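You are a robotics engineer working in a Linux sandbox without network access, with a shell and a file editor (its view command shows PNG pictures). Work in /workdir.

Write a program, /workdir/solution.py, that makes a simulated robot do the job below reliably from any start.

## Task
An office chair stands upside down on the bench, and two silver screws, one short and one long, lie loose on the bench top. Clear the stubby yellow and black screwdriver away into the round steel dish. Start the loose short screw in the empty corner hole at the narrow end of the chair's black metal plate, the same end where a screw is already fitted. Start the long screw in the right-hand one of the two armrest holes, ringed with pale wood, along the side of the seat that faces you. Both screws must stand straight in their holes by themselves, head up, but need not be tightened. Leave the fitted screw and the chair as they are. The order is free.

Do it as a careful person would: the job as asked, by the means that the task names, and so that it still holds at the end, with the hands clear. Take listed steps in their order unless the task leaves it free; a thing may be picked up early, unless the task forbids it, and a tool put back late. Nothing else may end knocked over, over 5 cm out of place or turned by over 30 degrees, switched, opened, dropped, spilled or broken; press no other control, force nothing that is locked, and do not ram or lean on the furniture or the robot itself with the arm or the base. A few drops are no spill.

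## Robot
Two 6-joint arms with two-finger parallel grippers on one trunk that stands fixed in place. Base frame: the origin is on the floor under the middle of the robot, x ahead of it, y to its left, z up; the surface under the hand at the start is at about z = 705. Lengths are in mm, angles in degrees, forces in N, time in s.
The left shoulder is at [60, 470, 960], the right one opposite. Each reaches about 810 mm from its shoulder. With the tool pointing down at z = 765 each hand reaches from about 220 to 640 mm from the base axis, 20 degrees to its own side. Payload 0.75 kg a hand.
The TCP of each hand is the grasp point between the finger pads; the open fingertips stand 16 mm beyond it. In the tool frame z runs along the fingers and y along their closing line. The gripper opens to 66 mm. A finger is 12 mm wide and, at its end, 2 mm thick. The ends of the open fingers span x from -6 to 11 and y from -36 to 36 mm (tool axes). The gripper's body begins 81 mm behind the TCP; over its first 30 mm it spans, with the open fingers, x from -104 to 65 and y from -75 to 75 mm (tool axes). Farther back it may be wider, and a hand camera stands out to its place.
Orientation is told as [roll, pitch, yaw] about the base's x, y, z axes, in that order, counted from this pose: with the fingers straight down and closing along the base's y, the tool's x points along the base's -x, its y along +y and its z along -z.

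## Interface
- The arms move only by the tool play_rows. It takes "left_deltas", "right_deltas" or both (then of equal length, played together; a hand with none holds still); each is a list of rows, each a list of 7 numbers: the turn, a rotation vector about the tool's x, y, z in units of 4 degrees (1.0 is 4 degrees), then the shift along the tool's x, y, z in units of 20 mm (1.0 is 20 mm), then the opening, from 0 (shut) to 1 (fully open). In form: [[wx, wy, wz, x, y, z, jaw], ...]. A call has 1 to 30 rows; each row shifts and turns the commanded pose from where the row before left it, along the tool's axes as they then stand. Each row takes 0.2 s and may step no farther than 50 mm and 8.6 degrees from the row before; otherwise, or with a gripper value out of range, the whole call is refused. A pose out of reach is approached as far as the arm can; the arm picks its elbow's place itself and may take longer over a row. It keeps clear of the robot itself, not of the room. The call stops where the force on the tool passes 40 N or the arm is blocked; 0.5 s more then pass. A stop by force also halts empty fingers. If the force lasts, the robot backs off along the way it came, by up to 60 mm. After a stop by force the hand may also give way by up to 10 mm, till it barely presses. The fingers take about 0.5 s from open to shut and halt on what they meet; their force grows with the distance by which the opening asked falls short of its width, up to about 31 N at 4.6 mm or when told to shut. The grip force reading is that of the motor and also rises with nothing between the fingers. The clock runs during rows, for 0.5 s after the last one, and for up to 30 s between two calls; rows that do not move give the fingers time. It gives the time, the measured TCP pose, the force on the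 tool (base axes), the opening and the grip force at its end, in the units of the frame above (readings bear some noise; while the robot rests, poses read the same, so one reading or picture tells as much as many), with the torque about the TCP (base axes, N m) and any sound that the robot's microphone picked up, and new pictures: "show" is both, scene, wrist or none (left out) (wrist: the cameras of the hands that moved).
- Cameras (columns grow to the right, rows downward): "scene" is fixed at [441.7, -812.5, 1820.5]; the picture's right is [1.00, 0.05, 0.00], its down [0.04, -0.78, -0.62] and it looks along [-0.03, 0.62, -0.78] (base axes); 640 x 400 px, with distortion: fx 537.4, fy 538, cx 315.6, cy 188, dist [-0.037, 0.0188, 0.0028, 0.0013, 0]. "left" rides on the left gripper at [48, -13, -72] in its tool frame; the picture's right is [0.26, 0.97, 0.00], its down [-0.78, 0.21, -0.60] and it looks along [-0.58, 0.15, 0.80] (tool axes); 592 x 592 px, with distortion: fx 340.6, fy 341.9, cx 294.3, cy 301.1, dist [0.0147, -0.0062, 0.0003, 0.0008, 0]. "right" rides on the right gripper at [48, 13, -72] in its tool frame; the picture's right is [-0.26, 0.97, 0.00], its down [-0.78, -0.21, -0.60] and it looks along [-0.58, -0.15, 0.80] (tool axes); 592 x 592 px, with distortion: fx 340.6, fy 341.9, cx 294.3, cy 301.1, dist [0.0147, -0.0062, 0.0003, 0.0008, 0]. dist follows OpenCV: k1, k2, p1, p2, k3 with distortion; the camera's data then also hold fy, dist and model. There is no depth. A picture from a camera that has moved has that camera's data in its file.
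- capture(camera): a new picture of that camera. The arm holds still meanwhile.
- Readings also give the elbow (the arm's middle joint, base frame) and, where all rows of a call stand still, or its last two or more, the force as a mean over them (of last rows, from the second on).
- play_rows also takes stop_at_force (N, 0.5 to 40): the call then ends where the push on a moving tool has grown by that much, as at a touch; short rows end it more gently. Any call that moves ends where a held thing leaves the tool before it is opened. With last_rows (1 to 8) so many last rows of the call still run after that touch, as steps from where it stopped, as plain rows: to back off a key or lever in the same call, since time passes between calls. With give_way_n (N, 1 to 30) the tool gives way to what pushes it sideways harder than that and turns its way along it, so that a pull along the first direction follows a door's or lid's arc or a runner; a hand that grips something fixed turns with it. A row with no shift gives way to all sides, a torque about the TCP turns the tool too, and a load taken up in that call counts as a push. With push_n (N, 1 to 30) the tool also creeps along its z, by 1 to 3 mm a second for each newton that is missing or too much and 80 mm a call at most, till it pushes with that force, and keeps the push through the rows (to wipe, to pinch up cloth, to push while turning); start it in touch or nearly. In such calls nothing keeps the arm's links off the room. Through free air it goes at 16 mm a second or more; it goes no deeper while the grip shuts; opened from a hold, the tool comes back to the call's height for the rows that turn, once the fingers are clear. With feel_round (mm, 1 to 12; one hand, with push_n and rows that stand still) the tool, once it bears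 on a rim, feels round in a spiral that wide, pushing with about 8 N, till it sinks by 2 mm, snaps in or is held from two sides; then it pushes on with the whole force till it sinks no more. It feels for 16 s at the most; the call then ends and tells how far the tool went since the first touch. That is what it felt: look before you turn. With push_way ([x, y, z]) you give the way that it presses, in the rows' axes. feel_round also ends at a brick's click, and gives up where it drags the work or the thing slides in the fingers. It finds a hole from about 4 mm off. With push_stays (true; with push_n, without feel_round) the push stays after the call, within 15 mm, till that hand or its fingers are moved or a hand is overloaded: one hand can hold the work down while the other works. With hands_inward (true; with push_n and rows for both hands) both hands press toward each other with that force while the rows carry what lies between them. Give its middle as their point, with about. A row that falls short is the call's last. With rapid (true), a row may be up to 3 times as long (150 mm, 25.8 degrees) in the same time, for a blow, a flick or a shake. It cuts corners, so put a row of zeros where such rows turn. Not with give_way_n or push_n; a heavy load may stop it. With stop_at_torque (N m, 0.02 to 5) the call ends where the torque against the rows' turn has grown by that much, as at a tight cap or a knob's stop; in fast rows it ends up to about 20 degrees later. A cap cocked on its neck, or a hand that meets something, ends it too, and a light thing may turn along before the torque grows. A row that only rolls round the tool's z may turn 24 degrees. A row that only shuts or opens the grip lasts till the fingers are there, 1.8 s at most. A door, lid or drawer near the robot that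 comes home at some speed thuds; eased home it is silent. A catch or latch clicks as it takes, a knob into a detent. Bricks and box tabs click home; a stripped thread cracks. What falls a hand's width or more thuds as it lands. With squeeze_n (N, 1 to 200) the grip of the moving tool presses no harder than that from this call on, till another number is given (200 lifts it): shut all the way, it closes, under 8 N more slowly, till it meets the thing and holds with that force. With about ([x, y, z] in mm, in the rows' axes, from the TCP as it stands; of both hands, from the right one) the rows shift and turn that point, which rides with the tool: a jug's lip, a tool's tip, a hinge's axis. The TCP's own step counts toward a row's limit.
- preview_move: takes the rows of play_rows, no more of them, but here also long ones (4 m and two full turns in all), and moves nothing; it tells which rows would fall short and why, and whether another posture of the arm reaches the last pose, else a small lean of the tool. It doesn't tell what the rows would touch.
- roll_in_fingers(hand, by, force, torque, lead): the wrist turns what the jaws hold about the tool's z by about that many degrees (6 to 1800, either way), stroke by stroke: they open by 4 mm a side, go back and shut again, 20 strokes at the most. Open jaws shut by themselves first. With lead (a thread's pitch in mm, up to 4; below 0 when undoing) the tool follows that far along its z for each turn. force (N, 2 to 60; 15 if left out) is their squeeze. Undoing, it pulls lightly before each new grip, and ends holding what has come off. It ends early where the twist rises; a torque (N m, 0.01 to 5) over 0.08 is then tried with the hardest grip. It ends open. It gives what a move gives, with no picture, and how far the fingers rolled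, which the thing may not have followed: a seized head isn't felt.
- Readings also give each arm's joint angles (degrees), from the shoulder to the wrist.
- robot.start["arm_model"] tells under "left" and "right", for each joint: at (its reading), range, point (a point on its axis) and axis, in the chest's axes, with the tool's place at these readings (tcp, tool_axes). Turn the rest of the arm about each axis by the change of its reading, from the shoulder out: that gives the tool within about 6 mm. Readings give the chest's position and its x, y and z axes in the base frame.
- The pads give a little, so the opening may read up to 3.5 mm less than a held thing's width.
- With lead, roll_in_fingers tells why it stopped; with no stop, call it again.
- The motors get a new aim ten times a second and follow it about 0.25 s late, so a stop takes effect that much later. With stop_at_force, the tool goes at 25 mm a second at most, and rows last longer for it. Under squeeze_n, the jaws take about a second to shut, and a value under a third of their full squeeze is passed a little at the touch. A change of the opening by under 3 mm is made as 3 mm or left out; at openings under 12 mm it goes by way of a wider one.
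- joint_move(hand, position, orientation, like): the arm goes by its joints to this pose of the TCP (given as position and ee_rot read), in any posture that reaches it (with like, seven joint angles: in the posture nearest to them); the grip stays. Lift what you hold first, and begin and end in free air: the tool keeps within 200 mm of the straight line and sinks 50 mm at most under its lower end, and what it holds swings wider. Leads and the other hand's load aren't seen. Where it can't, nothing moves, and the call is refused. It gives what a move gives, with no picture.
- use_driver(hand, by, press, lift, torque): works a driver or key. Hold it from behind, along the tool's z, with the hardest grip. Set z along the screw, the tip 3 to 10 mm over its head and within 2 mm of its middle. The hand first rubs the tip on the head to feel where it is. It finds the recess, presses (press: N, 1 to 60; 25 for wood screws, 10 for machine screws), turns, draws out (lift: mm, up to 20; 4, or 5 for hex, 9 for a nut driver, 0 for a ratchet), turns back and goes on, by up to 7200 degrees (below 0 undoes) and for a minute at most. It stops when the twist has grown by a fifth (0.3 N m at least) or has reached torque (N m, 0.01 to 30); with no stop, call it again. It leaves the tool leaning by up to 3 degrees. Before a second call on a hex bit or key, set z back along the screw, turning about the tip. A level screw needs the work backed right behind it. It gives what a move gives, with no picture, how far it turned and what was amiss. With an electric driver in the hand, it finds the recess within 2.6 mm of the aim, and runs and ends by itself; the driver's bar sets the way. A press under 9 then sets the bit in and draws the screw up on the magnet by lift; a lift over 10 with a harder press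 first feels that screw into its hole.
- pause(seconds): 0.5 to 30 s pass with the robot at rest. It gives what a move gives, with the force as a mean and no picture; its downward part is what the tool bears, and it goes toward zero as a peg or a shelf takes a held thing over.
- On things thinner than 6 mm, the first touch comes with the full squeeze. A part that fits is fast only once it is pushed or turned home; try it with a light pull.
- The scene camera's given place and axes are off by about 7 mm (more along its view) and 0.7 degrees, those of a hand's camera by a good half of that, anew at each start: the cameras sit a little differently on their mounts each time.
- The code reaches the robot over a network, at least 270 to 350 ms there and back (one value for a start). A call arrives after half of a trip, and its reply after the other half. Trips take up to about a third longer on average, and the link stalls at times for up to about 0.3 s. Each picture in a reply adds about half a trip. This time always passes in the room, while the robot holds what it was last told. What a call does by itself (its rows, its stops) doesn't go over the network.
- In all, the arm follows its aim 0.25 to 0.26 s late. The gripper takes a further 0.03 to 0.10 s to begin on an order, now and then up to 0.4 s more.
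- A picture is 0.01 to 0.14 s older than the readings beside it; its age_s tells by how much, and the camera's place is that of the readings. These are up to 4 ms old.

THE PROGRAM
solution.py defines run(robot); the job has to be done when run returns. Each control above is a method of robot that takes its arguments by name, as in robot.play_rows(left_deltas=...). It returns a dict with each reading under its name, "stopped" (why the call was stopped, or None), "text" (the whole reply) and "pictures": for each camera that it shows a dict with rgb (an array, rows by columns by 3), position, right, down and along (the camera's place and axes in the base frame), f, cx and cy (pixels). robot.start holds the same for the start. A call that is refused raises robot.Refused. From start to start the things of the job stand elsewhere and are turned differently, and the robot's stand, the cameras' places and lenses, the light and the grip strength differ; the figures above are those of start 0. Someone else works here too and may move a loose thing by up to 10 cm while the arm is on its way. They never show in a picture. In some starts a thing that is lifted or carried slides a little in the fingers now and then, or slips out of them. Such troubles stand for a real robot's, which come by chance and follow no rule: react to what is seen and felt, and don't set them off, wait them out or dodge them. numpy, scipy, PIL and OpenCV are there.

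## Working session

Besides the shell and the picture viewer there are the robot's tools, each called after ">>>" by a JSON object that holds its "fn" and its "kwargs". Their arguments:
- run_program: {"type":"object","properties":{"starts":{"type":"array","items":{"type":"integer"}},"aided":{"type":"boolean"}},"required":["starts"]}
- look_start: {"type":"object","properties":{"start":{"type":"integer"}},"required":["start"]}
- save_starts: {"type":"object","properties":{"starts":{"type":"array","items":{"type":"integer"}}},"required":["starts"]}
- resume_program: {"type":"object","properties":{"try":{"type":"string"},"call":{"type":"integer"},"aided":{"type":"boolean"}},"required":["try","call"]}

Start 0 reads:
clock: 0.0
left_position: [312.7, 167.5, 1062.6]
left_ee_rot: [0.6, 0.4, -0.1]
left_ft_force: [0.6, -0.7, 1.0]
left_torque: [0.04, 0.0, -0.01]
left_width: 66.1
left_grasp_force: 0.1
left_joint angles: [50.2, 7.2, 0.0, 80.5, 0.0, 93.0, 50.1]
left_elbow: [121.8, 395.9, 1249.9]
right_position: [315.8, -160.6, 1057.7]
right_ee_rot: [-0.5, 0.4, 0.1]
right_ft_force: [0.4, -0.3, 0.4]
right_torque: [-0.02, 0.02, 0.01]
right_width: 66.1
right_grasp_force: 0.0
right_joint angles: [50.4, 8.6, 0.0, 79.6, 0.1, 92.5, 50.3]
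right_elbow: [125.8, -389.8, 1248.0]
chest position: [0.1, -0.0, 960.1]
chest axes: [[1.0, -0.0002, 0.0], [0.0002, 1.0, 0.0], [0.0, 0.0, 1.0]]
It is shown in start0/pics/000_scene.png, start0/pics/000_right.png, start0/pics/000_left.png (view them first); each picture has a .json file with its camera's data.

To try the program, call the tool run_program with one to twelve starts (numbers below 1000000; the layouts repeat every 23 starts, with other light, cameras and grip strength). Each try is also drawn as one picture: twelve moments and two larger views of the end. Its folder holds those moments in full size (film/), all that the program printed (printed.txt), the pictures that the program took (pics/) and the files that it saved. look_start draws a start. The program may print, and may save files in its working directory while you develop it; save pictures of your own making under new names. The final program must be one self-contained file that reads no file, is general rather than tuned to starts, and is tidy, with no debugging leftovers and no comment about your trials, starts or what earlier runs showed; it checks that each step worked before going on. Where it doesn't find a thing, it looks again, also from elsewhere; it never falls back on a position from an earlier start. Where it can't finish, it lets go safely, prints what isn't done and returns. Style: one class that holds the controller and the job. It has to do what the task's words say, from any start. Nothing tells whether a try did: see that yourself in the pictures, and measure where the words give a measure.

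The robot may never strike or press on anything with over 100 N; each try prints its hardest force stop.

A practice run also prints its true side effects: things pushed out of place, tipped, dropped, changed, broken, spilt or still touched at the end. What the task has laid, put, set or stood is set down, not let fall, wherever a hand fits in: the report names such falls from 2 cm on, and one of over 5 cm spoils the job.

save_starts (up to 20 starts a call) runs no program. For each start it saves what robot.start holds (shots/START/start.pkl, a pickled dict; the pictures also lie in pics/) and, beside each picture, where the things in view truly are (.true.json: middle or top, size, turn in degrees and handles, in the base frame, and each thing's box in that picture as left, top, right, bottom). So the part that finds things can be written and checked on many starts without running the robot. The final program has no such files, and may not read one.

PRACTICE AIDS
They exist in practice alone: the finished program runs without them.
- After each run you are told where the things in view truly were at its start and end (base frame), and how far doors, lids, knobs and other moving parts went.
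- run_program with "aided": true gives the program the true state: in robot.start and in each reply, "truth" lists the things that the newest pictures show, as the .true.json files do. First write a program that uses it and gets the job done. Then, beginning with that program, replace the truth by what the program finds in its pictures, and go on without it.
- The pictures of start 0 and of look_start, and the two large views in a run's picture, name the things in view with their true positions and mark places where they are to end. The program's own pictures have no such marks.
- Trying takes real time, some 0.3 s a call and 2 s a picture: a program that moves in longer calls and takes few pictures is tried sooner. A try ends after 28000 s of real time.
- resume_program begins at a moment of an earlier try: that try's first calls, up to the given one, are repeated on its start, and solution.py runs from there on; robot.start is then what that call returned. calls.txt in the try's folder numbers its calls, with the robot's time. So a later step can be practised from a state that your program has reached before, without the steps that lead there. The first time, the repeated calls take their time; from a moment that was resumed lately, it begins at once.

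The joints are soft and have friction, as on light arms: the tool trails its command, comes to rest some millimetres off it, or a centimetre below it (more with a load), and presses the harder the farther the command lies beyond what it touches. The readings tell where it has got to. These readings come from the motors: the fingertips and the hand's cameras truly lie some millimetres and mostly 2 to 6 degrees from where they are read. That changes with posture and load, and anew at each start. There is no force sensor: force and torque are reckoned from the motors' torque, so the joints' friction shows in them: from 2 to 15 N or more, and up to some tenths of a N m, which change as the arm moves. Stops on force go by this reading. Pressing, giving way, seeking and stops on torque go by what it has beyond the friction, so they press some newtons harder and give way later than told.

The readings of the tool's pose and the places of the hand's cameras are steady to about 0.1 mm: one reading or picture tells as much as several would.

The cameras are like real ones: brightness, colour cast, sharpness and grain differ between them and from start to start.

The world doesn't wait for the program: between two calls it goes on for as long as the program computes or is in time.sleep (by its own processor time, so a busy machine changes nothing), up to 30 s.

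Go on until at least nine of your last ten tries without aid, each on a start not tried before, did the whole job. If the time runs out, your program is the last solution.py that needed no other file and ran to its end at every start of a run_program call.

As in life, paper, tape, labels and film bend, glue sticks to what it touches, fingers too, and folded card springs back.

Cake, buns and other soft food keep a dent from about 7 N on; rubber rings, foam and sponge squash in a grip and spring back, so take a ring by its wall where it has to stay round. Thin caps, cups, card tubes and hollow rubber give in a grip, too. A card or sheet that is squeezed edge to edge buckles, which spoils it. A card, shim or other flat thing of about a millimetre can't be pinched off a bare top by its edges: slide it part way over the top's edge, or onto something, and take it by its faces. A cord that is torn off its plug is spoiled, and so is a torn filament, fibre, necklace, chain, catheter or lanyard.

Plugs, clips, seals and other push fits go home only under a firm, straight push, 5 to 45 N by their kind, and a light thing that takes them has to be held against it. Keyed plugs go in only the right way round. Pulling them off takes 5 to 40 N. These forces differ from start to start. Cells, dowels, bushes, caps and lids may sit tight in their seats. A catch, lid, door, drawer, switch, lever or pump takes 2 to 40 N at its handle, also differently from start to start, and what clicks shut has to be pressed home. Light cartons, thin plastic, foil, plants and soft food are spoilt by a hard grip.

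```bash
cd /workdir; ls -laR . | head -50; cat start0/pics/*.json; nproc; free -g; python3 -c "import cv2, numpy, scipy; print(cv2.__version__, numpy.__version__, scipy.__version__)"; pip list 2>/dev/null
```

```text
.:
total 16
drwxr-xr-x  4 agent agent 4096 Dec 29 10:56 .
drwxr-xr-x 22 root  root  4096 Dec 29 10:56 ..
drwxr-xr-x  2 agent agent 4096 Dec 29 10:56 pics
drwxr-xr-x  3 agent agent 4096 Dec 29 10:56 start0

./pics:
total 8
drwxr-xr-x 2 agent agent 4096 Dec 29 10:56 .
drwxr-xr-x 4 agent agent 4096 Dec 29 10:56 ..

./start0:
total 12
drwxr-xr-x 3 agent agent 4096 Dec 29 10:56 .
drwxr-xr-x 4 agent agent 4096 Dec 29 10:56 ..
drwxr-xr-x 2 agent agent 4096 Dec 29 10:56 pics

./start0/pics:
total 1292
drwxr-xr-x 2 agent agent   4096 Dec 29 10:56 .
drwxr-xr-x 3 agent agent   4096 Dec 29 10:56 ..
-rw-r--r-- 1 agent agent    274 Jan  1  1970 000_left.json
-rw-r--r-- 1 agent agent 460525 Jan  1  1970 000_left.png
-rw-r--r-- 1 agent agent    276 Jan  1  1970 000_right.json
-rw-r--r-- 1 agent agent 436101 Jan  1  1970 000_right.png
-rw-r--r-- 1 agent agent    271 Jan  1  1970 000_scene.json
-rw-r--r-- 1 agent agent 398848 Jan  1  1970 000_scene.png
{"position": [264.1, 154.4, 1133.9], "right": [-0.2535, 0.9673, 0.0103], "down": [0.7803, 0.1982, 0.5931], "along": [0.5716, 0.1584, -0.8051], "f": 340.6, "cx": 294.3, "cy": 301.1, "fy": 341.9, "dist": [0.0147, -0.0062, 0.0003, 0.0008, 0], "model": "radial", "age_s": 0.051}{"position": [268.6, -147.3, 1131.0], "right": [0.256, 0.9666, -0.0112], "down": [0.7806, -0.1998, 0.5922], "along": [0.5703, -0.1603, -0.8057], "f": 340.6, "cx": 294.3, "cy": 301.1, "fy": 341.9, "dist": [0.0147, -0.0062, 0.0003, 0.0008, 0], "model": "radial", "age_s": 0.036}{"position": [441.7, -812.5, 1820.5], "right": [0.9989, 0.046, 0.0], "down": [0.0361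, -0.7841, -0.6196], "along": [-0.0285, 0.619, -0.7849], "f": 537.4, "cx": 315.6, "cy": 188.0, "fy": 538.0, "dist": [-0.037, 0.0188, 0.0028, 0.0013, 0], "model": "radial", "age_s": 0.044}2
               total        used        free      shared  buff/cache   available
Mem:               3           0           3           0           0           3
Swap:              0           0           0
4.12.0 2.3.5 1.16.1
```

View /workdir/start0/pics/000_scene.png

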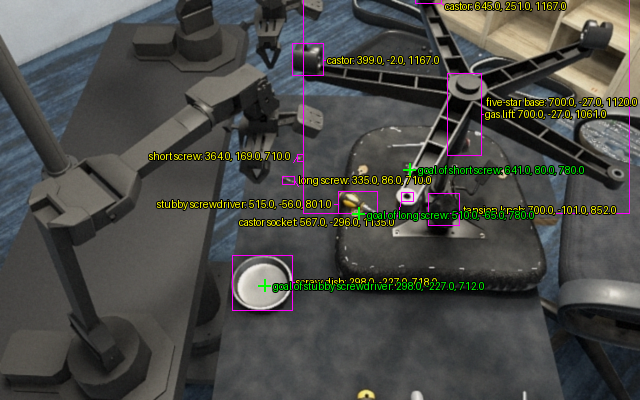

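View /workdir/start0/pics/000_right.png

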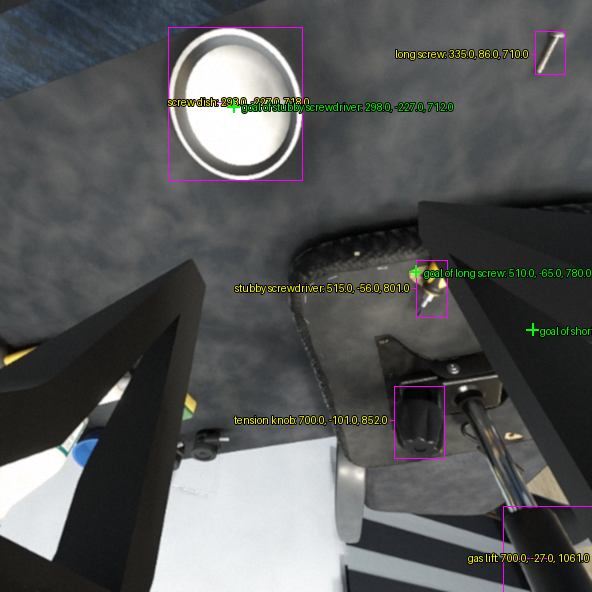

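View /workdir/start0/pics/000_left.png

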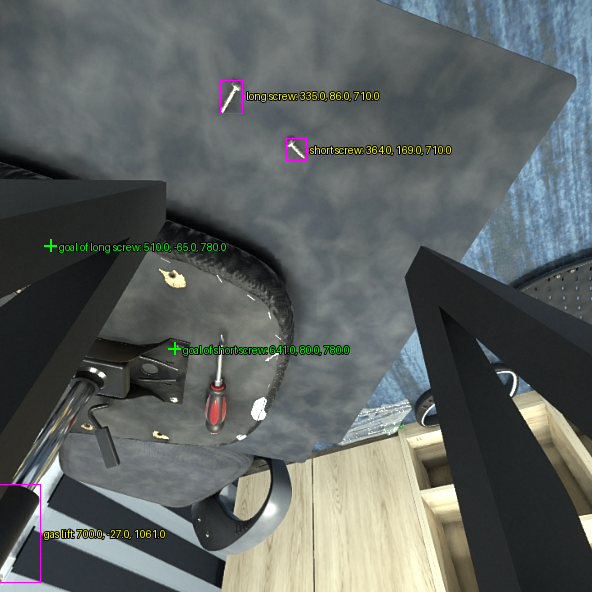

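>>> {"fn": "save_starts", "kwargs": {"starts": [0,1,2,3,4,5,6,7,8,9,10,11,12,13,14,15,16,17,18,19]}}

```text
shots/0: start.pkl, pics/000_scene.true.json, pics/000_right.true.json, pics/000_left.true.json
shots/1: start.pkl, pics/000_scene.true.json, pics/000_right.true.json, pics/000_left.true.json
shots/2: start.pkl, pics/000_scene.true.json, pics/000_right.true.json, pics/000_left.true.json
shots/3: start.pkl, pics/000_scene.true.json, pics/000_right.true.json, pics/000_left.true.json
shots/4: start.pkl, pics/000_scene.true.json, pics/000_right.true.json, pics/000_left.true.json
shots/5: start.pkl, pics/000_scene.true.json, pics/000_right.true.json, pics/000_left.true.json
shots/6: start.pkl, pics/000_scene.true.json, pics/000_right.true.json, pics/000_left.true.json
shots/7: start.pkl, pics/000_scene.true.json, pics/000_right.true.json, pics/000_left.true.json
shots/8: start.pkl, pics/000_scene.true.json, pics/000_right.true.json, pics/000_left.true.json
shots/9: start.pkl, pics/000_scene.true.json, pics/000_right.true.json, pics/000_left.true.json
shots/10: start.pkl, pics/000_scene.true.json, pics/000_right.true.json, pics/000_left.true.json
shots/11: start.pkl, pics/000_scene.true.json, pics/000_right.true.json, pics/000_left.true.json
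shots/12: start.pkl, pics/000_scene.true.json, pics/000_right.true.json, pics/000_left.true.json
shots/13: start.pkl, pics/000_scene.true.json, pics/000_right.true.json, pics/000_left.true.json
shots/14: start.pkl, pics/000_scene.true.json, pics/000_right.true.json, pics/000_left.true.json
shots/15: start.pkl, pics/000_scene.true.json, pics/000_right.true.json, pics/000_left.true.json
shots/16: start.pkl, pics/000_scene.true.json, pics/000_right.true.json, pics/000_left.true.json
shots/17: start.pkl, pics/000_scene.true.json, pics/000_right.true.json, pics/000_left.true.json
shots/18: start.pkl, pics/000_scene.true.json, pics/000_right.true.json, pics/000_left.true.json
shots/19: start.pkl, pics/000_scene.true.json, pics/000_right.true.json, pics/000_left.true.json
```

```bash
cd /workdir; ls -R shots/0; cat shots/0/pics/*.true.json; python3 -c "
import pickle
d=pickle.load(open('shots/0/start.pkl','rb'))
for k,v in d.items():
    if k=='pictures':
        for c,p in v.items():
            print(c,{kk:(vv if kk!='rgb' else vv.shape) for kk,vv in p.items()})
    else: print(k,':',v)
"
```

```text
shots/0:
pics
start.pkl

shots/0/pics:
000_left.json
000_left.png
000_left.true.json
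000_right.json
000_right.png
000_right.true.json
000_scene.json
000_scene.png
000_scene.true.json
{"time_s": 0.0, "things": [{"name": "stubby screwdriver", "centre": [515.0, -56.0, 801.0], "size": [31.0, 31.0, 98.0], "yaw": -17.0, "tilt": 90, "foot_top_z": [785.0, 816.0]}, {"name": "screw dish", "centre": [298.0, -227.0, 718.0], "size": [138.0, 138.0, 26.0], "yaw": 56.0, "tilt": 0, "foot_top_z": [705.0, 731.0]}, {"name": "short screw", "centre": [364.0, 169.0, 710.0], "size": [13.0, 13.0, 26.0], "yaw": 0.0, "tilt": 81, "foot_top_z": [700.0, 720.0], "box": [286, 138, 306, 160]}, {"name": "near left plate hole", "top": [641.0, 80.0, 780.0], "size": [7.0, 7.0], "yaw": -102.0}, {"name": "long screw", "centre": [335.0, 86.0, 710.0], "size": [13.0, 13.0, 34.0], "yaw": -90.0, "tilt": 84, "foot_top_z": [700.0, 720.0], "box": [220, 80, 242, 113]}, {"name": "near right armrest hole", "top": [510.0, -65.0, 780.0], "size": [7.0, 7.0], "yaw": -102.0}, {"name": "castor", "centre": [399.0, -2.0, 1167.0], "size": [54.0, 46.0, 81.0], "yaw": -102.0, "tilt": 0, "foot_top_z": [1126.0, 1207.0]}, {"name": "castor socket", "centre": [567.0, -296.0, 1135.0], "moves": "turns", "axis": [0.0, 0.0, 1.0], "pivot": [567.0, -296.0, 1146.0], "now": 0.0, "shut_open": [0.0, 360.0]}, {"name": "castor", "centre": [645.0, 251.0, 1167.0], "size": [54.0, 46.0, 81.0], "yaw": -102.0, "tilt": 0, "foot_top_z": [1126.0, 1207.0]}, {"name": "gas lift", "centre": [700.0, -27.0, 1061.0], "moves": "slides", "axis": [0.0, 0.0, 1.0], "now": -0.0, "shut_open": [-100.0, 0.0], "box": [-7, 484, 40, 582]}, {"name": "five-star base", "centre": [700.0, -27.0, 1120.0], "moves": "turns", "axis": [0.0, 0.0, 1.0], "pivot": [700.0, -27.0, 1086.0], "now": -0.0, "shut_open": [0.0, 360.0]}, {"name": "tension knob", "centre": [700.0, -101.0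, 852.0], "handles": [[700.0, -104.0, 864.0]], "moves": "turns", "axis": [0.0, 0.23, -0.97], "pivot": [700.0, -91.0, 807.0], "now": 360.0, "shut_open": [0.0, 1440.0]}]}{"time_s": 0.0, "things": [{"name": "stubby screwdriver", "centre": [515.0, -56.0, 801.0], "size": [31.0, 31.0, 98.0], "yaw": -17.0, "tilt": 90, "foot_top_z": [785.0, 816.0], "box": [416, 260, 447, 317]}, {"name": "screw dish", "centre": [298.0, -227.0, 718.0], "size": [138.0, 138.0, 26.0], "yaw": 56.0, "tilt": 0, "foot_top_z": [705.0, 731.0], "box": [168, 27, 302, 180]}, {"name": "short screw", "centre": [364.0, 169.0, 710.0], "size": [13.0, 13.0, 26.0], "yaw": 0.0, "tilt": 81, "foot_top_z": [700.0, 720.0]}, {"name": "near left plate hole", "top": [641.0, 80.0, 780.0], "size": [7.0, 7.0], "yaw": -102.0}, {"name": "long screw", "centre": [335.0, 86.0, 710.0], "size": [13.0, 13.0, 34.0], "yaw": -90.0, "tilt": 84, "foot_top_z": [700.0, 720.0], "box": [535, 31, 565, 74]}, {"name": "near right armrest hole", "top": [510.0, -65.0, 780.0], "size": [7.0, 7.0], "yaw": -102.0}, {"name": "castor", "centre": [399.0, -2.0, 1167.0], "size": [54.0, 46.0, 81.0], "yaw": -102.0, "tilt": 0, "foot_top_z": [1126.0, 1207.0]}, {"name": "castor socket", "centre": [567.0, -296.0, 1135.0], "moves": "turns", "axis": [0.0, 0.0, 1.0], "pivot": [567.0, -296.0, 1146.0], "now": 0.0, "shut_open": [0.0, 360.0]}, {"name": "castor", "centre": [645.0, 251.0, 1167.0], "size": [54.0, 46.0, 81.0], "yaw": -102.0, "tilt": 0, "foot_top_z": [1126.0, 1207.0]}, {"name": "gas lift", "centre": [700.0, -27.0, 1061.0], "moves": "slides", "axis": [0.0, 0.0, 1.0], "now": -0.0, "shut_open": [-100.0, 0.0], "box": [503, 506, 597, 605]}, {"name": "five-star base", "centre": [700.0, -27.0, 1120.0], "moves": "turns", "axis": [0.0, 0.0, 1.0], "pivot": [700.0, -27.0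, 1086.0], "now": -0.0, "shut_open": [0.0, 360.0]}, {"name": "tension knob", "centre": [700.0, -101.0, 852.0], "handles": [[700.0, -104.0, 864.0]], "moves": "turns", "axis": [0.0, 0.23, -0.97], "pivot": [700.0, -91.0, 807.0], "now": 360.0, "shut_open": [0.0, 1440.0], "box": [394, 386, 444, 458]}]}{"time_s": 0.0, "things": [{"name": "stubby screwdriver", "centre": [515.0, -56.0, 801.0], "size": [31.0, 31.0, 98.0], "yaw": -17.0, "tilt": 90, "foot_top_z": [785.0, 816.0], "box": [338, 191, 377, 213]}, {"name": "screw dish", "centre": [298.0, -227.0, 718.0], "size": [138.0, 138.0, 26.0], "yaw": 56.0, "tilt": 0, "foot_top_z": [705.0, 731.0], "box": [232, 255, 292, 310]}, {"name": "short screw", "centre": [364.0, 169.0, 710.0], "size": [13.0, 13.0, 26.0], "yaw": 0.0, "tilt": 81, "foot_top_z": [700.0, 720.0], "box": [297, 154, 303, 161]}, {"name": "near left plate hole", "top": [641.0, 80.0, 780.0], "size": [7.0, 7.0], "yaw": -102.0}, {"name": "long screw", "centre": [335.0, 86.0, 710.0], "size": [13.0, 13.0, 34.0], "yaw": -90.0, "tilt": 84, "foot_top_z": [700.0, 720.0], "box": [282, 176, 294, 184]}, {"name": "near right armrest hole", "top": [510.0, -65.0, 780.0], "size": [7.0, 7.0], "yaw": -102.0}, {"name": "castor", "centre": [399.0, -2.0, 1167.0], "size": [54.0, 46.0, 81.0], "yaw": -102.0, "tilt": 0, "foot_top_z": [1126.0, 1207.0], "box": [292, 43, 323, 75]}, {"name": "castor socket", "centre": [567.0, -296.0, 1135.0], "moves": "turns", "axis": [0.0, 0.0, 1.0], "pivot": [567.0, -296.0, 1146.0], "now": 0.0, "shut_open": [0.0, 360.0], "box": [401, 192, 413, 201]}, {"name": "castor", "centre": [645.0, 251.0, 1167.0], "size": [54.0, 46.0, 81.0], "yaw": -102.0, "tilt": 0, "foot_top_z": [1126.0, 1207.0], "box": [415, -25, 441, 3]}, {"name": "gas lift", "centre": [700.0, -27.0, 1061.0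], "moves": "slides", "axis": [0.0, 0.0, 1.0], "now": -0.0, "shut_open": [-100.0, 0.0], "box": [447, 73, 481, 155]}, {"name": "five-star base", "centre": [700.0, -27.0, 1120.0], "moves": "turns", "axis": [0.0, 0.0, 1.0], "pivot": [700.0, -27.0, 1086.0], "now": -0.0, "shut_open": [0.0, 360.0], "box": [303, -1, 629, 213]}, {"name": "tension knob", "centre": [700.0, -101.0, 852.0], "handles": [[700.0, -104.0, 864.0]], "moves": "turns", "axis": [0.0, 0.23, -0.97], "pivot": [700.0, -91.0, 807.0], "now": 360.0, "shut_open": [0.0, 1440.0], "box": [428, 193, 459, 225]}]}stopped : None
text : clock: 0.0
left_position: [312.7, 167.5, 1062.6]
left_ee_rot: [0.6, 0.4, -0.1]
left_ft_force: [0.6, -0.7, 1.0]
left_torque: [0.04, 0.0, -0.01]
left_width: 66.1
left_grasp_force: 0.1
left_joint angles: [50.2, 7.2, 0.0, 80.5, 0.0, 93.0, 50.1]
left_elbow: [121.8, 395.9, 1249.9]
right_position: [315.8, -160.6, 1057.7]
right_ee_rot: [-0.5, 0.4, 0.1]
right_ft_force: [0.4, -0.3, 0.4]
right_torque: [-0.02, 0.02, 0.01]
right_width: 66.1
right_grasp_force: 0.0
right_joint angles: [50.4, 8.6, 0.0, 79.6, 0.1, 92.5, 50.3]
right_elbow: [125.8, -389.8, 1248.0]
chest position: [0.1, -0.0, 960.1]
chest axes: [[1.0, -0.0002, 0.0], [0.0002, 1.0, 0.0], [0.0, 0.0, 1.0]]
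clock : 0.0
left_position : [312.7, 167.5, 1062.6]
left_ee_rot : [0.6, 0.4, -0.1]
left_ft_force : [0.6, -0.7, 1.0]
left_torque : [0.04, 0.0, -0.01]
left_width : 66.1
left_grasp_force : 0.1
left_joint angles : [50.2, 7.2, 0.0, 80.5, 0.0, 93.0, 50.1]
left_elbow : [121.8, 395.9, 1249.9]
right_position : [315.8, -160.6, 1057.7]
right_ee_rot : [-0.5, 0.4, 0.1]
right_ft_force : [0.4, -0.3, 0.4]
right_torque : [-0.02, 0.02, 0.01]
right_width : 66.1
right_grasp_force : 0.0
right_joint angles : [50.4, 8.6, 0.0, 79.6, 0.1, 92.5, 50.3]
right_elbow : [125.8, -389.8, 1248.0]
chest position : [0.1, -0.0, 960.1]
chest axes : [[1.0, -0.0002, 0.0], [0.0002, 1.0, 0.0], [0.0, 0.0, 1.0]]
scene {'position': array([ 441.7, -812.5, 1820.5]), 'right': array([0.9989, 0.046 , 0.    ]), 'down': array([ 0.0361, -0.7841, -0.6196]), 'along': array([-0.0285,  0.619 , -0.7849]), 'f': 537.4, 'cx': 315.6, 'cy': 188.0, 'fy': 538.0, 'dist': array([-0.037 ,  0.0188,  0.0028,  0.0013,  0.    ]), 'model': 'radial', 'age_s': 0.044, 'rgb': (400, 640, 3)}
right {'position': array([ 268.6, -147.3, 1131. ]), 'right': array([ 0.256 ,  0.9666, -0.0112]), 'down': array([ 0.7806, -0.1998,  0.5922]), 'along': array([ 0.5703, -0.1603, -0.8057]), 'f': 340.6, 'cx': 294.3, 'cy': 301.1, 'fy': 341.9, 'dist': array([ 0.0147, -0.0062,  0.0003,  0.0008,  0.    ]), 'model': 'radial', 'age_s': 0.036, 'rgb': (592, 592, 3)}
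left {'position': array([ 264.1,  154.4, 1133.9]), 'right': array([-0.2535,  0.9673,  0.0103]), 'down': array([0.7803, 0.1982, 0.5931]), 'along': array([ 0.5716,  0.1584, -0.8051]), 'f': 340.6, 'cx': 294.3, 'cy': 301.1, 'fy': 341.9, 'dist': array([ 0.0147, -0.0062,  0.0003,  0.0008,  0.    ]), 'model': 'radial', 'age_s': 0.051, 'rgb': (592, 592, 3)}
arm_model : {'left': {'at': [50.17, 7.23, 0.0, 80.46, -0.04, 93.02, 50.08], 'range': [[-175.0, 175.0], [-104.0, 70.0], [0.0, 0.0], [2.0, 178.0], [-175.0, 175.0], [-105.0, 126.0], [-175.0, 175.0]], 'point': [[60.0, 470.0, -48.0], [60.0, 470.0, 0.0], [60.0, 470.0, 0.0], [122.0, 395.6, 290.1], [250.0, 242.2, 298.2], [314.0, 165.5, 302.2], [313.3, 166.5, 197.5]], 'axis': [[0.0, 0.0, -1.0], [0.7679, 0.6406, 0.0], [0.0, 0.0, 0.0], [0.7679, 0.6406, 0.0], [-0.64, 0.7673, -0.0403], [0.7679, 0.6406, 0.0007], [0.0074, -0.0099, 0.9999]], 'slides': [False, False, False, False, False, False, False], 'tcp': [312.6, 167.4, 102.5], 'tool_axes': [[-1.0, 0.0007, 0.0066], [0.0008, 1.0, 0.0099], [-0.0066, 0.0099, -0.9999]]}, 'right': {'at': [50.41, 8.61, 0.0, 79.56, 0.06, 92.51, 50.27], 'range': [[-175.0, 175.0], [-104.0, 70.0], [0.0, 0.0], [2.0, 178.0], [-175.0, 175.0], [-105.0, 126.0], [-175.0, 175.0]], 'point': [[60.0, -470.0, -48.1], [60.0, -470.0, 0.0], [60.0, -470.0, 0.0], [126.2, -390.0, 287.7], [253.6, -236.0, 294.1], [317.3, -159.0, 297.3], [316.4, -159.8, 192.5]], 'axis': [[0.0, 0.0, 1.0], [-0.7706, 0.6373, 0.0], [0.0, 0.0, 0.0], [-0.7706, 0.6373, 0.0], [0.637, 0.7702, 0.0319], [-0.7706, 0.6373, 0.001], [-0.0083, -0.0084, -0.9999]], 'slides': [False, False, False, False, False, False, False], 'tcp': [315.7, -160.6, 97.6], 'tool_axes': [[-1.0, -0.0016, 0.0075], [-0.0016, 1.0, -0.0084], [-0.0075, -0.0084, -0.9999]]}}
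```

>>> {"fn": "save_starts", "kwargs": {"starts": [20,21,22,23,24,25,26,27,28,29,30,31,32,33,34,35,36,37,38,39]}}

```text
shots/20: start.pkl, pics/000_scene.true.json, pics/000_right.true.json, pics/000_left.true.json
shots/21: start.pkl, pics/000_scene.true.json, pics/000_right.true.json, pics/000_left.true.json
shots/22: start.pkl, pics/000_scene.true.json, pics/000_right.true.json, pics/000_left.true.json
shots/23: start.pkl, pics/000_scene.true.json, pics/000_right.true.json, pics/000_left.true.json
shots/24: start.pkl, pics/000_scene.true.json, pics/000_right.true.json, pics/000_left.true.json
shots/25: start.pkl, pics/000_scene.true.json, pics/000_right.true.json, pics/000_left.true.json
shots/26: start.pkl, pics/000_scene.true.json, pics/000_right.true.json, pics/000_left.true.json
shots/27: start.pkl, pics/000_scene.true.json, pics/000_right.true.json, pics/000_left.true.json
shots/28: start.pkl, pics/000_scene.true.json, pics/000_right.true.json, pics/000_left.true.json
shots/29: start.pkl, pics/000_scene.true.json, pics/000_right.true.json, pics/000_left.true.json
shots/30: start.pkl, pics/000_scene.true.json, pics/000_right.true.json, pics/000_left.true.json
shots/31: start.pkl, pics/000_scene.true.json, pics/000_right.true.json, pics/000_left.true.json
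shots/32: start.pkl, pics/000_scene.true.json, pics/000_right.true.json, pics/000_left.true.json
shots/33: start.pkl, pics/000_scene.true.json, pics/000_right.true.json, pics/000_left.true.json
shots/34: start.pkl, pics/000_scene.true.json, pics/000_right.true.json, pics/000_left.true.json
shots/35: start.pkl, pics/000_scene.true.json, pics/000_right.true.json, pics/000_left.true.json
shots/36: start.pkl, pics/000_scene.true.json, pics/000_right.true.json, pics/000_left.true.json
start 37: the simulator could not run this start; take another
shots/38: start.pkl, pics/000_scene.true.json, pics/000_right.true.json, pics/000_left.true.json
shots/39: start.pkl, pics/000_scene.true.json, pics/000_right.true.json, pics/000_left.true.json
```

```bash
cd /workdir; cat > tab.py <<'E'
import json,pickle,sys,os
for s in range(40):
    if not os.path.exists(f'shots/{s}'): continue
    th={}
    for c in ['scene','left','right']:
        for t in json.load(open(f'shots/{s}/pics/000_{c}.true.json'))['things']:
            n=t['name']
            if n=='castor': n+=str(t['centre'])
            th[n]=t
    d=pickle.load(open(f'shots/{s}/start.pkl','rb'))
    def f(n):
        t=th.get(n)
        if not t: return 'none'
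        return str([int(x) for x in t.get('centre',t.get('top'))])+(' %d'%t['yaw'] if 'yaw' in t else '')
    print(s,'SD',f('stubby screwdriver'),'dish',f('screw dish'),'S',f('short screw'),'L',f('long screw'),'PH',f('near left plate hole'),'AH',f('near right armrest hole'),'gas',f('gas lift'))
    print('     ',[n for n in th if n not in ('stubby screwdriver','screw dish','short screw','long screw','near left plate hole','near right armrest hole','gas lift','five-star base','tension knob','castor socket')],f('castor socket'),d['left_position'],d['right_position'],d['pictures']['scene']['position'],th['short screw']['size'],th['long screw']['size'])
E
python3 tab.py
python3 -c "
import cv2,numpy as np
for c,n in (('scene',(3,4)),('left',(3,3)),('right',(3,3))):
    ims=[cv2.imread(f'shots/{s}/pics/000_{c}.png') for s in range(n[0]*n[1])]
    cv2.imwrite(f'm_{c}.png',np.vstack([np.hstack(ims[i*n[0]:(i+1)*n[0]]) for i in range(n[1])]))
"
```

```text
0 SD [515, -56, 801] -17 dish [298, -227, 718] 56 S [364, 169, 710] 0 L [335, 86, 710] -90 PH [641, 80, 780] -102 AH [510, -65, 780] -102 gas [700, -27, 1061]
      ['castor[399.0, -2.0, 1167.0]', 'castor[645.0, 251.0, 1167.0]'] [567, -296, 1135] [312.7, 167.5, 1062.6] [315.8, -160.6, 1057.7] [ 441.7 -812.5 1820.5] [13.0, 13.0, 26.0] [13.0, 13.0, 34.0]
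1 SD [465, -56, 801] -17 dish [264, -156, 718] -110 S [314, 169, 710] 0 L [285, 86, 710] -90 PH [591, 80, 780] -102 AH [460, -65, 780] -102 gas [650, -27, 1061]
      ['castor[349.0, -2.0, 1167.0]'] [518, -296, 1135] [306.7, 178.0, 1095.7] [265.6, -115.5, 1070.6] [ 421.2 -713.4 1326.7] [13.0, 13.0, 26.0] [13.0, 13.0, 34.0]
2 SD [465, -106, 801] -17 dish [247, -211, 718] 26 S [709, 30, 779] -82 L [285, 36, 710] -90 PH [591, 30, 780] -102 AH [460, -115, 780] -102 gas [650, -77, 1061]
      ['castor[349.0, -52.0, 1167.0]', 'tilt housing', 'red screwdriver', 'tilt mechanism', 'chair seat'] [517, -346, 1135] [336.1, 111.6, 1000.6] [344.8, -237.3, 1049.0] [ 503.6 -718.2 1373.6] [13.0, 13.0, 26.0] [13.0, 13.0, 34.0]
3 SD [515, -56, 801] -17 dish [274, -54, 718] -87 S [364, 169, 710] 0 L [335, 86, 710] -90 PH [641, 80, 780] -102 AH [510, -65, 780] -102 gas [700, -27, 1061]
      ['castor[399.0, -2.0, 1167.0]', 'castor[645.0, 251.0, 1167.0]', 'red screwdriver', 'tilt housing'] [567, -296, 1135] [369.3, 196.0, 1032.6] [267.7, -112.1, 1069.6] [ 261.5 -617.2 1384.7] [13.0, 13.0, 26.0] [13.0, 13.0, 34.0]
4 SD [515, 44, 801] -17 dish [303, -51, 718] -79 S [364, 269, 710] 0 L [335, 186, 710] -90 PH [641, 180, 780] -102 AH [510, 35, 780] -102 gas [700, 73, 1061]
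      ['castor[399.0, 98.0, 1167.0]', 'tilt housing', 'tilt mechanism', 'chair seat'] none [338.5, 303.9, 1018.5] [350.8, -48.4, 966.4] [-218.4  492.4 1318.7] [13.0, 13.0, 26.0] [13.0, 13.0, 34.0]
5 SD [396, -191, 801] -62 dish [223, -42, 718] 61 S [447, 74, 710] -45 L [368, 37, 710] -135 PH [581, -184, 780] -147 AH [385, -194, 780] -147 gas [547, -302, 1061]
      ['castor[352.0, -71.0, 1167.0]', 'tilt housing', 'tilt mechanism', 'height lever', 'chair seat', 'castor[704.0, -66.0, 1167.0]'] [719, -57, 1135] [342.2, 91.5, 1028.0] [333.5, -252.6, 1055.8] [ 691.   365.7 1483.1] [13.0, 13.0, 26.0] [13.0, 13.0, 34.0]
6 SD [465, -106, 801] -17 dish [238, -198, 718] -152 S [709, 30, 779] -82 L [285, 36, 710] -90 PH [591, 30, 780] -102 AH [460, -115, 780] -102 gas [650, -77, 1061]
      ['tilt housing', 'tilt mechanism', 'red screwdriver', 'chair seat', 'height lever'] [518, -346, 1135] [343.8, 84.4, 1005.7] [375.9, -244.4, 999.1] [ 353.1 -744.8 1374.7] [13.0, 13.0, 26.0] [13.0, 13.0, 34.0]
7 SD [515, -56, 801] -17 dish [310, -176, 718] -98 S [364, 169, 710] 0 L [335, 86, 710] -90 PH [641, 80, 780] -102 AH [510, -65, 780] -102 gas [700, -27, 1061]
      ['castor[399.0, -2.0, 1167.0]', 'castor[645.0, 251.0, 1167.0]', 'tilt housing'] [567, -296, 1135] [329.0, 130.9, 1011.8] [336.2, -111.4, 1050.9] [ 548.4 -985.8 1548.7] [13.0, 13.0, 26.0] [13.0, 13.0, 34.0]
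8 SD [465, -56, 801] -17 dish [248, -111, 718] 120 S [709, 80, 779] -82 L [285, 86, 710] -90 PH [591, 80, 780] -102 AH [460, -65, 780] -102 gas [650, -27, 1061]
      ['castor[349.0, -2.0, 1167.0]', 'castor[595.0, 251.0, 1167.0]', 'tilt housing', 'red screwdriver', 'tilt mechanism'] [518, -296, 1135] [380.6, 173.5, 989.5] [331.1, -125.6, 998.6] [ 760.5 -921.7 1457.4] [13.0, 13.0, 26.0] [13.0, 13.0, 34.0]
9 SD [465, -156, 801] -17 dish [249, -186, 718] -166 S [709, -20, 779] -82 L [285, -14, 710] -90 PH [591, -20, 780] -102 AH [460, -165, 780] -102 gas [650, -127, 1061]
      ['red screwdriver', 'tilt housing', 'tilt mechanism', 'chair seat', 'height lever'] [517, -396, 1135] [401.2, 116.6, 966.5] [363.8, -206.5, 1044.1] [ 388.9 -675.2 1435.1] [13.0, 13.0, 26.0] [13.0, 13.0, 34.0]
10 SD [465, -156, 801] -17 dish [264, -198, 718] 171 S [709, -20, 779] -82 L [285, -14, 710] -90 PH [591, -20, 780] -102 AH [460, -165, 780] -102 gas [650, -127, 1061]
      ['castor[349.0, -102.0, 1167.0]', 'tilt housing', 'red screwdriver', 'tilt mechanism', 'chair seat'] [517, -396, 1135] [346.2, 72.1, 1012.5] [340.7, -242.5, 1066.0] [ 433.3 -664.9 1434.2] [13.0, 13.0, 26.0] [13.0, 13.0, 34.0]
11 SD [465, -106, 801] -17 dish [263, -283, 718] -68 S [314, 119, 710] 0 L [285, 36, 710] -90 PH [591, 30, 780] -102 AH [460, -115, 780] -102 gas [650, -77, 1061]
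      ['castor[349.0, -52.0, 1167.0]', 'castor[595.0, 201.0, 1167.0]', 'tilt housing', 'tilt mechanism', 'red screwdriver', 'chair seat'] [518, -346, 1135] [348.4, 64.0, 993.7] [263.0, -121.9, 1071.8] [  552.5 -1035.9  1582.1] [13.0, 13.0, 26.0] [13.0, 13.0, 34.0]
12 SD [465, -106, 801] -17 dish [259, -157, 718] 21 S [314, 119, 710] 0 L [285, 36, 710] -90 PH [591, 30, 780] -102 AH [460, -115, 780] -102 gas [650, -77, 1061]
      ['castor[349.0, -52.0, 1167.0]', 'castor[595.0, 201.0, 1167.0]', 'tilt housing', 'tilt mechanism', 'chair seat'] [517, -346, 1135] [265.1, 118.1, 1068.2] [325.9, -138.5, 1016.0] [ 482.9 -981.1 1573.8] [13.0, 13.0, 26.0] [13.0, 13.0, 34.0]
13 SD [465, -156, 801] -17 dish [256, -169, 718] 76 S [314, 69, 710] 0 L [285, -14, 710] -90 PH [591, -20, 780] -102 AH [460, -165, 780] -102 gas [650, -127, 1061]
      ['castor[349.0, -102.0, 1167.0]', 'castor[595.0, 151.0, 1167.0]', 'tilt housing', 'red screwdriver', 'tilt mechanism', 'chair seat'] [518, -396, 1135] [349.3, 56.7, 994.9] [369.9, -262.5, 1049.8] [-389.8 -589.4 1666. ] [13.0, 13.0, 26.0] [13.0, 13.0, 34.0]
14 SD [396, -191, 801] -62 dish [228, -37, 718] -73 S [664, -268, 779] -127 L [368, 37, 710] -135 PH [581, -184, 780] -147 AH [385, -194, 780] -147 gas [547, -302, 1061]
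      ['castor[352.0, -71.0, 1167.0]', 'tilt housing', 'tilt mechanism', 'height lever', 'chair seat'] none [347.3, 67.4, 1004.9] [336.9, -247.5, 1070.2] [-126.9 -443.1 1445.9] [13.0, 13.0, 26.0] [13.0, 13.0, 34.0]
15 SD [515, -56, 801] -17 dish [312, -184, 718] -86 S [364, 169, 710] 0 L [335, 86, 710] -90 PH [641, 80, 780] -102 AH [510, -65, 780] -102 gas [700, -27, 1061]
      ['castor[398.0, -38.0, 1167.0]', 'spray bottle trigger', 'rubber mallet', 'spray bottle'] none [271.3, 102.7, 1063.1] [330.6, -713.3, 1044.4] [1130.6 -535.9 1360.6] [13.0, 13.0, 26.0] [13.0, 13.0, 34.0]
16 SD [465, -106, 801] -17 dish [259, -158, 718] 148 S [314, 119, 710] 0 L [285, 36, 710] -90 PH [591, 30, 780] -102 AH [460, -115, 780] -102 gas [650, -77, 1061]
      ['castor[349.0, -52.0, 1167.0]'] [517, -346, 1135] [272.9, 97.2, 1082.6] [262.1, -126.0, 1079.1] [ 355.1 -743.7 1327.7] [13.0, 13.0, 26.0] [13.0, 13.0, 34.0]
17 SD [515, 44, 801] -17 dish [291, 39, 718] -114 S [364, 269, 710] 0 L [335, 186, 710] -90 PH [641, 180, 780] -102 AH [510, 35, 780] -102 gas [700, 73, 1061]
      ['castor[399.0, 98.0, 1167.0]', 'castor[645.0, 351.0, 1167.0]', 'tilt housing', 'tilt mechanism'] [568, -196, 1135] [339.6, 244.1, 1028.5] [348.1, -64.9, 1031.8] [ 958.4  883.3 2111.7] [13.0, 13.0, 26.0] [13.0, 13.0, 34.0]
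18 SD [465, -106, 801] -17 dish [256, -136, 718] -42 S [314, 119, 710] 0 L [285, 36, 710] -90 PH [591, 30, 780] -102 AH [460, -115, 780] -102 gas [650, -77, 1061]
      ['castor[349.0, -52.0, 1167.0]', 'red screwdriver', 'tilt housing', 'tilt mechanism', 'chair seat', 'height lever'] [517, -346, 1135] [381.6, 171.0, 968.1] [316.5, -158.2, 1051.4] [ 215.  -639.6 1418.1] [13.0, 13.0, 26.0] [13.0, 13.0, 34.0]
19 SD [465, -106, 801] -17 dish [245, -172, 718] -58 S [314, 119, 710] 0 L [285, 36, 710] -90 PH [591, 30, 780] -102 AH [460, -115, 780] -102 gas [650, -77, 1061]
      ['castor[349.0, -52.0, 1167.0]', 'tilt housing', 'tilt mechanism', 'chair seat', 'red screwdriver'] [517, -346, 1135] [338.9, 103.1, 1035.4] [326.5, -137.3, 1013.8] [ 229.7 -665.7 1451.3] [13.0, 13.0, 26.0] [13.0, 13.0, 34.0]
20 SD [396, -191, 801] -62 dish [234, -73, 718] 147 S [664, -268, 779] -127 L [368, 37, 710] -135 PH [581, -185, 780] -147 AH [385, -194, 780] -147 gas [546, -302, 1061]
      ['castor[352.0, -71.0, 1167.0]', 'tilt housing', 'tilt mechanism', 'height lever', 'chair seat', 'red screwdriver'] none [349.0, 58.3, 1008.2] [376.4, -245.2, 1052.1] [-134.9 -440.2 1441. ] [13.0, 13.0, 26.0] [13.0, 13.0, 34.0]
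21 SD [465, -156, 801] -17 dish [253, -228, 718] -160 S [314, 69, 710] 0 L [285, -14, 710] -90 PH [591, -20, 780] -102 AH [460, -165, 780] -102 gas [650, -127, 1061]
      ['castor[349.0, -102.0, 1167.0]', 'castor[595.0, 151.0, 1167.0]', 'tilt housing', 'tilt mechanism', 'red screwdriver', 'chair seat'] [517, -396, 1135] [349.6, 54.0, 966.8] [359.6, -213.5, 1012.4] [ 173.1 -984.8 1635.8] [13.0, 13.0, 26.0] [13.0, 13.0, 34.0]
22 SD [465, -106, 801] -17 dish [254, -266, 718] -69 S [314, 119, 710] 0 L [285, 36, 710] -90 PH [591, 30, 780] -102 AH [460, -115, 780] -102 gas [650, -77, 1061]
      ['castor[349.0, -52.0, 1167.0]', 'castor[595.0, 201.0, 1167.0]', 'tilt housing'] [517, -346, 1135] [269.6, 107.4, 1071.7] [300.7, -187.0, 1082.7] [  589.2 -1040.   1549.2] [13.0, 13.0, 26.0] [13.0, 13.0, 34.0]
23 SD [515, -56, 801] -17 dish [298, -227, 718] 56 S [364, 169, 710] 0 L [335, 86, 710] -90 PH [641, 80, 780] -102 AH [510, -65, 780] -102 gas [700, -27, 1061]
      ['castor[399.0, -2.0, 1167.0]', 'tilt housing', 'red screwdriver', 'tilt mechanism'] [567, -296, 1135] [374.5, 187.3, 998.0] [314.9, -162.3, 1073.1] [ 431.7 -641.5 1503.8] [13.0, 13.0, 26.0] [13.0, 13.0, 34.0]
24 SD [465, -56, 801] -17 dish [264, -156, 718] -110 S [709, 80, 779] -82 L [285, 86, 710] -90 PH [591, 80, 780] -102 AH [460, -65, 780] -102 gas [650, -27, 1061]
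      ['castor[349.0, -2.0, 1167.0]', 'castor[595.0, 251.0, 1167.0]', 'tilt housing', 'red screwdriver', 'tilt mechanism'] [517, -296, 1135] [364.3, 205.8, 1024.8] [320.4, -150.1, 1032.8] [1167.1 -463.8 1538.8] [13.0, 13.0, 26.0] [13.0, 13.0, 34.0]
25 SD [465, -106, 801] -17 dish [247, -211, 718] 26 S [314, 119, 710] 0 L [285, 36, 710] -90 PH [591, 30, 780] -102 AH [460, -115, 780] -102 gas [650, -77, 1061]
      ['castor[349.0, -52.0, 1167.0]', 'tilt housing'] [517, -346, 1135] [280.8, 74.3, 1067.8] [308.2, -175.1, 1092.2] [ 369.  -784.  1315.2] [13.0, 13.0, 26.0] [13.0, 13.0, 34.0]
26 SD [515, -56, 801] -17 dish [274, -54, 718] -87 S [364, 169, 710] 0 L [335, 86, 710] -90 PH [641, 80, 780] -102 AH [510, -65, 780] -102 gas [700, -27, 1061]
      ['castor[399.0, -2.0, 1167.0]', 'tilt housing'] [567, -296, 1135] [329.1, 128.9, 1017.6] [328.9, -131.1, 1022.8] [ 417.5 -497.  1525.8] [13.0, 13.0, 26.0] [13.0, 13.0, 34.0]
27 SD [515, 44, 801] -17 dish [303, -51, 718] -79 S [364, 269, 710] 0 L [335, 186, 710] -90 PH [641, 180, 780] -102 AH [510, 35, 780] -102 gas [700, 73, 1061]
      ['castor[399.0, 98.0, 1167.0]', 'castor[645.0, 351.0, 1167.0]', 'tilt housing', 'tilt mechanism'] [567, -196, 1135] [349.7, 229.3, 1062.9] [353.5, -27.7, 1014.5] [ 776.8 -832.7 1489.7] [13.0, 13.0, 26.0] [13.0, 13.0, 34.0]
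28 SD [396, -191, 801] -62 dish [223, -42, 718] 61 S [664, -268, 779] -127 L [368, 37, 710] -135 PH [581, -184, 780] -147 AH [385, -194, 780] -147 gas [547, -302, 1061]
      ['castor[354.0, -70.0, 1167.0]', 'tilt housing', 'tilt mechanism', 'height lever', 'chair seat', 'red screwdriver'] none [286.1, 49.8, 1046.7] [348.1, -231.8, 1062.4] [ 317.4  434.7 1547.2] [13.0, 13.0, 26.0] [13.0, 13.0, 34.0]
29 SD [465, -106, 801] -17 dish [238, -198, 718] -152 S [314, 119, 710] 0 L [285, 36, 710] -90 PH [591, 30, 780] -102 AH [460, -115, 780] -102 gas [650, -77, 1061]
      ['castor[349.0, -52.0, 1167.0]', 'castor[595.0, 201.0, 1167.0]', 'tilt housing', 'tilt mechanism'] [517, -346, 1135] [280.6, 74.3, 1080.8] [356.6, -218.4, 1047.2] [-177.4 -468.2 1451.4] [13.0, 13.0, 26.0] [13.0, 13.0, 34.0]
30 SD [515, -56, 801] -17 dish [310, -176, 718] -98 S [759, 80, 779] -82 L [335, 86, 710] -90 PH [641, 80, 780] -102 AH [510, -65, 780] -102 gas [700, -27, 1061]
      ['castor[399.0, -2.0, 1167.0]', 'tilt housing', 'red screwdriver', 'tilt mechanism', 'chair seat'] [568, -296, 1135] [392.2, 144.3, 967.9] [338.8, -101.5, 1036.9] [ 457.  -623.7 1459.8] [13.0, 13.0, 26.0] [13.0, 13.0, 34.0]
31 SD [465, -56, 801] -17 dish [248, -111, 718] 120 S [314, 169, 710] 0 L [285, 86, 710] -90 PH [591, 80, 780] -102 AH [460, -65, 780] -102 gas [650, -27, 1061]
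      ['castor[349.0, -2.0, 1167.0]', 'tilt housing', 'tilt mechanism'] [517, -296, 1135] [263.1, 122.1, 1067.9] [333.4, -119.8, 1055.5] [ 383.  -615.9 1441.3] [13.0, 13.0, 26.0] [13.0, 13.0, 34.0]
32 SD [465, -156, 801] -17 dish [249, -186, 718] -166 S [314, 69, 710] 0 L [285, -14, 710] -90 PH [591, -20, 780] -102 AH [460, -165, 780] -102 gas [650, -127, 1061]
      ['castor[349.0, -102.0, 1167.0]', 'castor[595.0, 151.0, 1167.0]', 'tilt housing', 'tilt mechanism', 'red screwdriver', 'chair seat'] [517, -396, 1135] [344.4, 80.7, 966.7] [346.3, -234.8, 996.2] [ 658.8 -681.  1293.6] [13.0, 13.0, 26.0] [13.0, 13.0, 34.0]
33 SD [465, -156, 801] -17 dish [264, -198, 718] 171 S [314, 69, 710] 0 L [285, -14, 710] -90 PH [591, -20, 780] -102 AH [460, -165, 780] -102 gas [650, -127, 1061]
      ['castor[349.0, -102.0, 1167.0]', 'castor[595.0, 151.0, 1167.0]', 'tilt housing', 'red screwdriver', 'tilt mechanism'] [518, -396, 1135] [341.0, 94.4, 1006.4] [331.4, -254.9, 1027.6] [  26.5 -943.5 1608.2] [13.0, 13.0, 26.0] [13.0, 13.0, 34.0]
34 SD [465, -106, 801] -17 dish [263, -283, 718] -68 S [314, 119, 710] 0 L [285, 36, 710] -90 PH [591, 30, 780] -102 AH [460, -115, 780] -102 gas [650, -77, 1061]
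      ['castor[349.0, -52.0, 1167.0]', 'tilt housing', 'tilt mechanism', 'chair seat', 'height lever'] [517, -346, 1135] [277.9, 84.7, 1085.1] [366.0, -202.1, 1015.3] [ 319.1 -713.2 1466.2] [13.0, 13.0, 26.0] [13.0, 13.0, 34.0]
35 SD [465, -106, 801] -17 dish [259, -157, 718] 21 S [314, 119, 710] 0 L [285, 36, 710] -90 PH [591, 30, 780] -102 AH [460, -115, 780] -102 gas [650, -77, 1061]
      ['castor[349.0, -52.0, 1167.0]', 'tilt housing', 'tilt mechanism', 'chair seat'] [518, -346, 1135] [277.8, 83.8, 1073.9] [322.9, -146.6, 1037.3] [ 497.2 -725.  1308.4] [13.0, 13.0, 26.0] [13.0, 13.0, 34.0]
36 SD [465, -156, 801] -17 dish [256, -169, 718] 76 S [314, 69, 710] 0 L [285, -14, 710] -90 PH [591, -20, 780] -102 AH [460, -165, 780] -102 gas [650, -127, 1061]
      ['castor[349.0, -102.0, 1167.0]', 'castor[595.0, 151.0, 1167.0]', 'tilt housing', 'tilt mechanism', 'chair seat'] [517, -396, 1135] [281.2, 71.5, 1058.0] [334.6, -251.7, 1027.0] [ 910.   678.4 1531.3] [13.0, 13.0, 26.0] [13.0, 13.0, 34.0]
38 SD [515, -56, 801] -17 dish [312, -184, 718] -86 S [364, 169, 710] 0 L [335, 86, 710] -90 PH [641, 80, 780] -102 AH [510, -65, 780] -102 gas [700, -27, 1061]
      ['castor[399.0, -2.0, 1167.0]', 'tilt housing', 'tilt mechanism'] [568, -296, 1135] [268.9, 109.2, 1067.1] [332.5, -120.1, 996.7] [ 472.6 -652.5 1426. ] [13.0, 13.0, 26.0] [13.0, 13.0, 34.0]
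39 SD [465, -106, 801] -17 dish [259, -158, 718] 148 S [314, 119, 710] 0 L [285, 36, 710] -90 PH [591, 30, 780] -102 AH [460, -115, 780] -102 gas [650, -77, 1061]
      ['castor[349.0, -52.0, 1167.0]', 'tilt housing', 'castor[595.0, 201.0, 1167.0]', 'tilt mechanism', 'chair seat', 'height lever'] [517, -346, 1135] [339.6, 98.2, 998.0] [381.0, -172.7, 969.0] [ 678.9 -650.1 1303.4] [13.0, 13.0, 26.0] [13.0, 13.0, 34.0]
```

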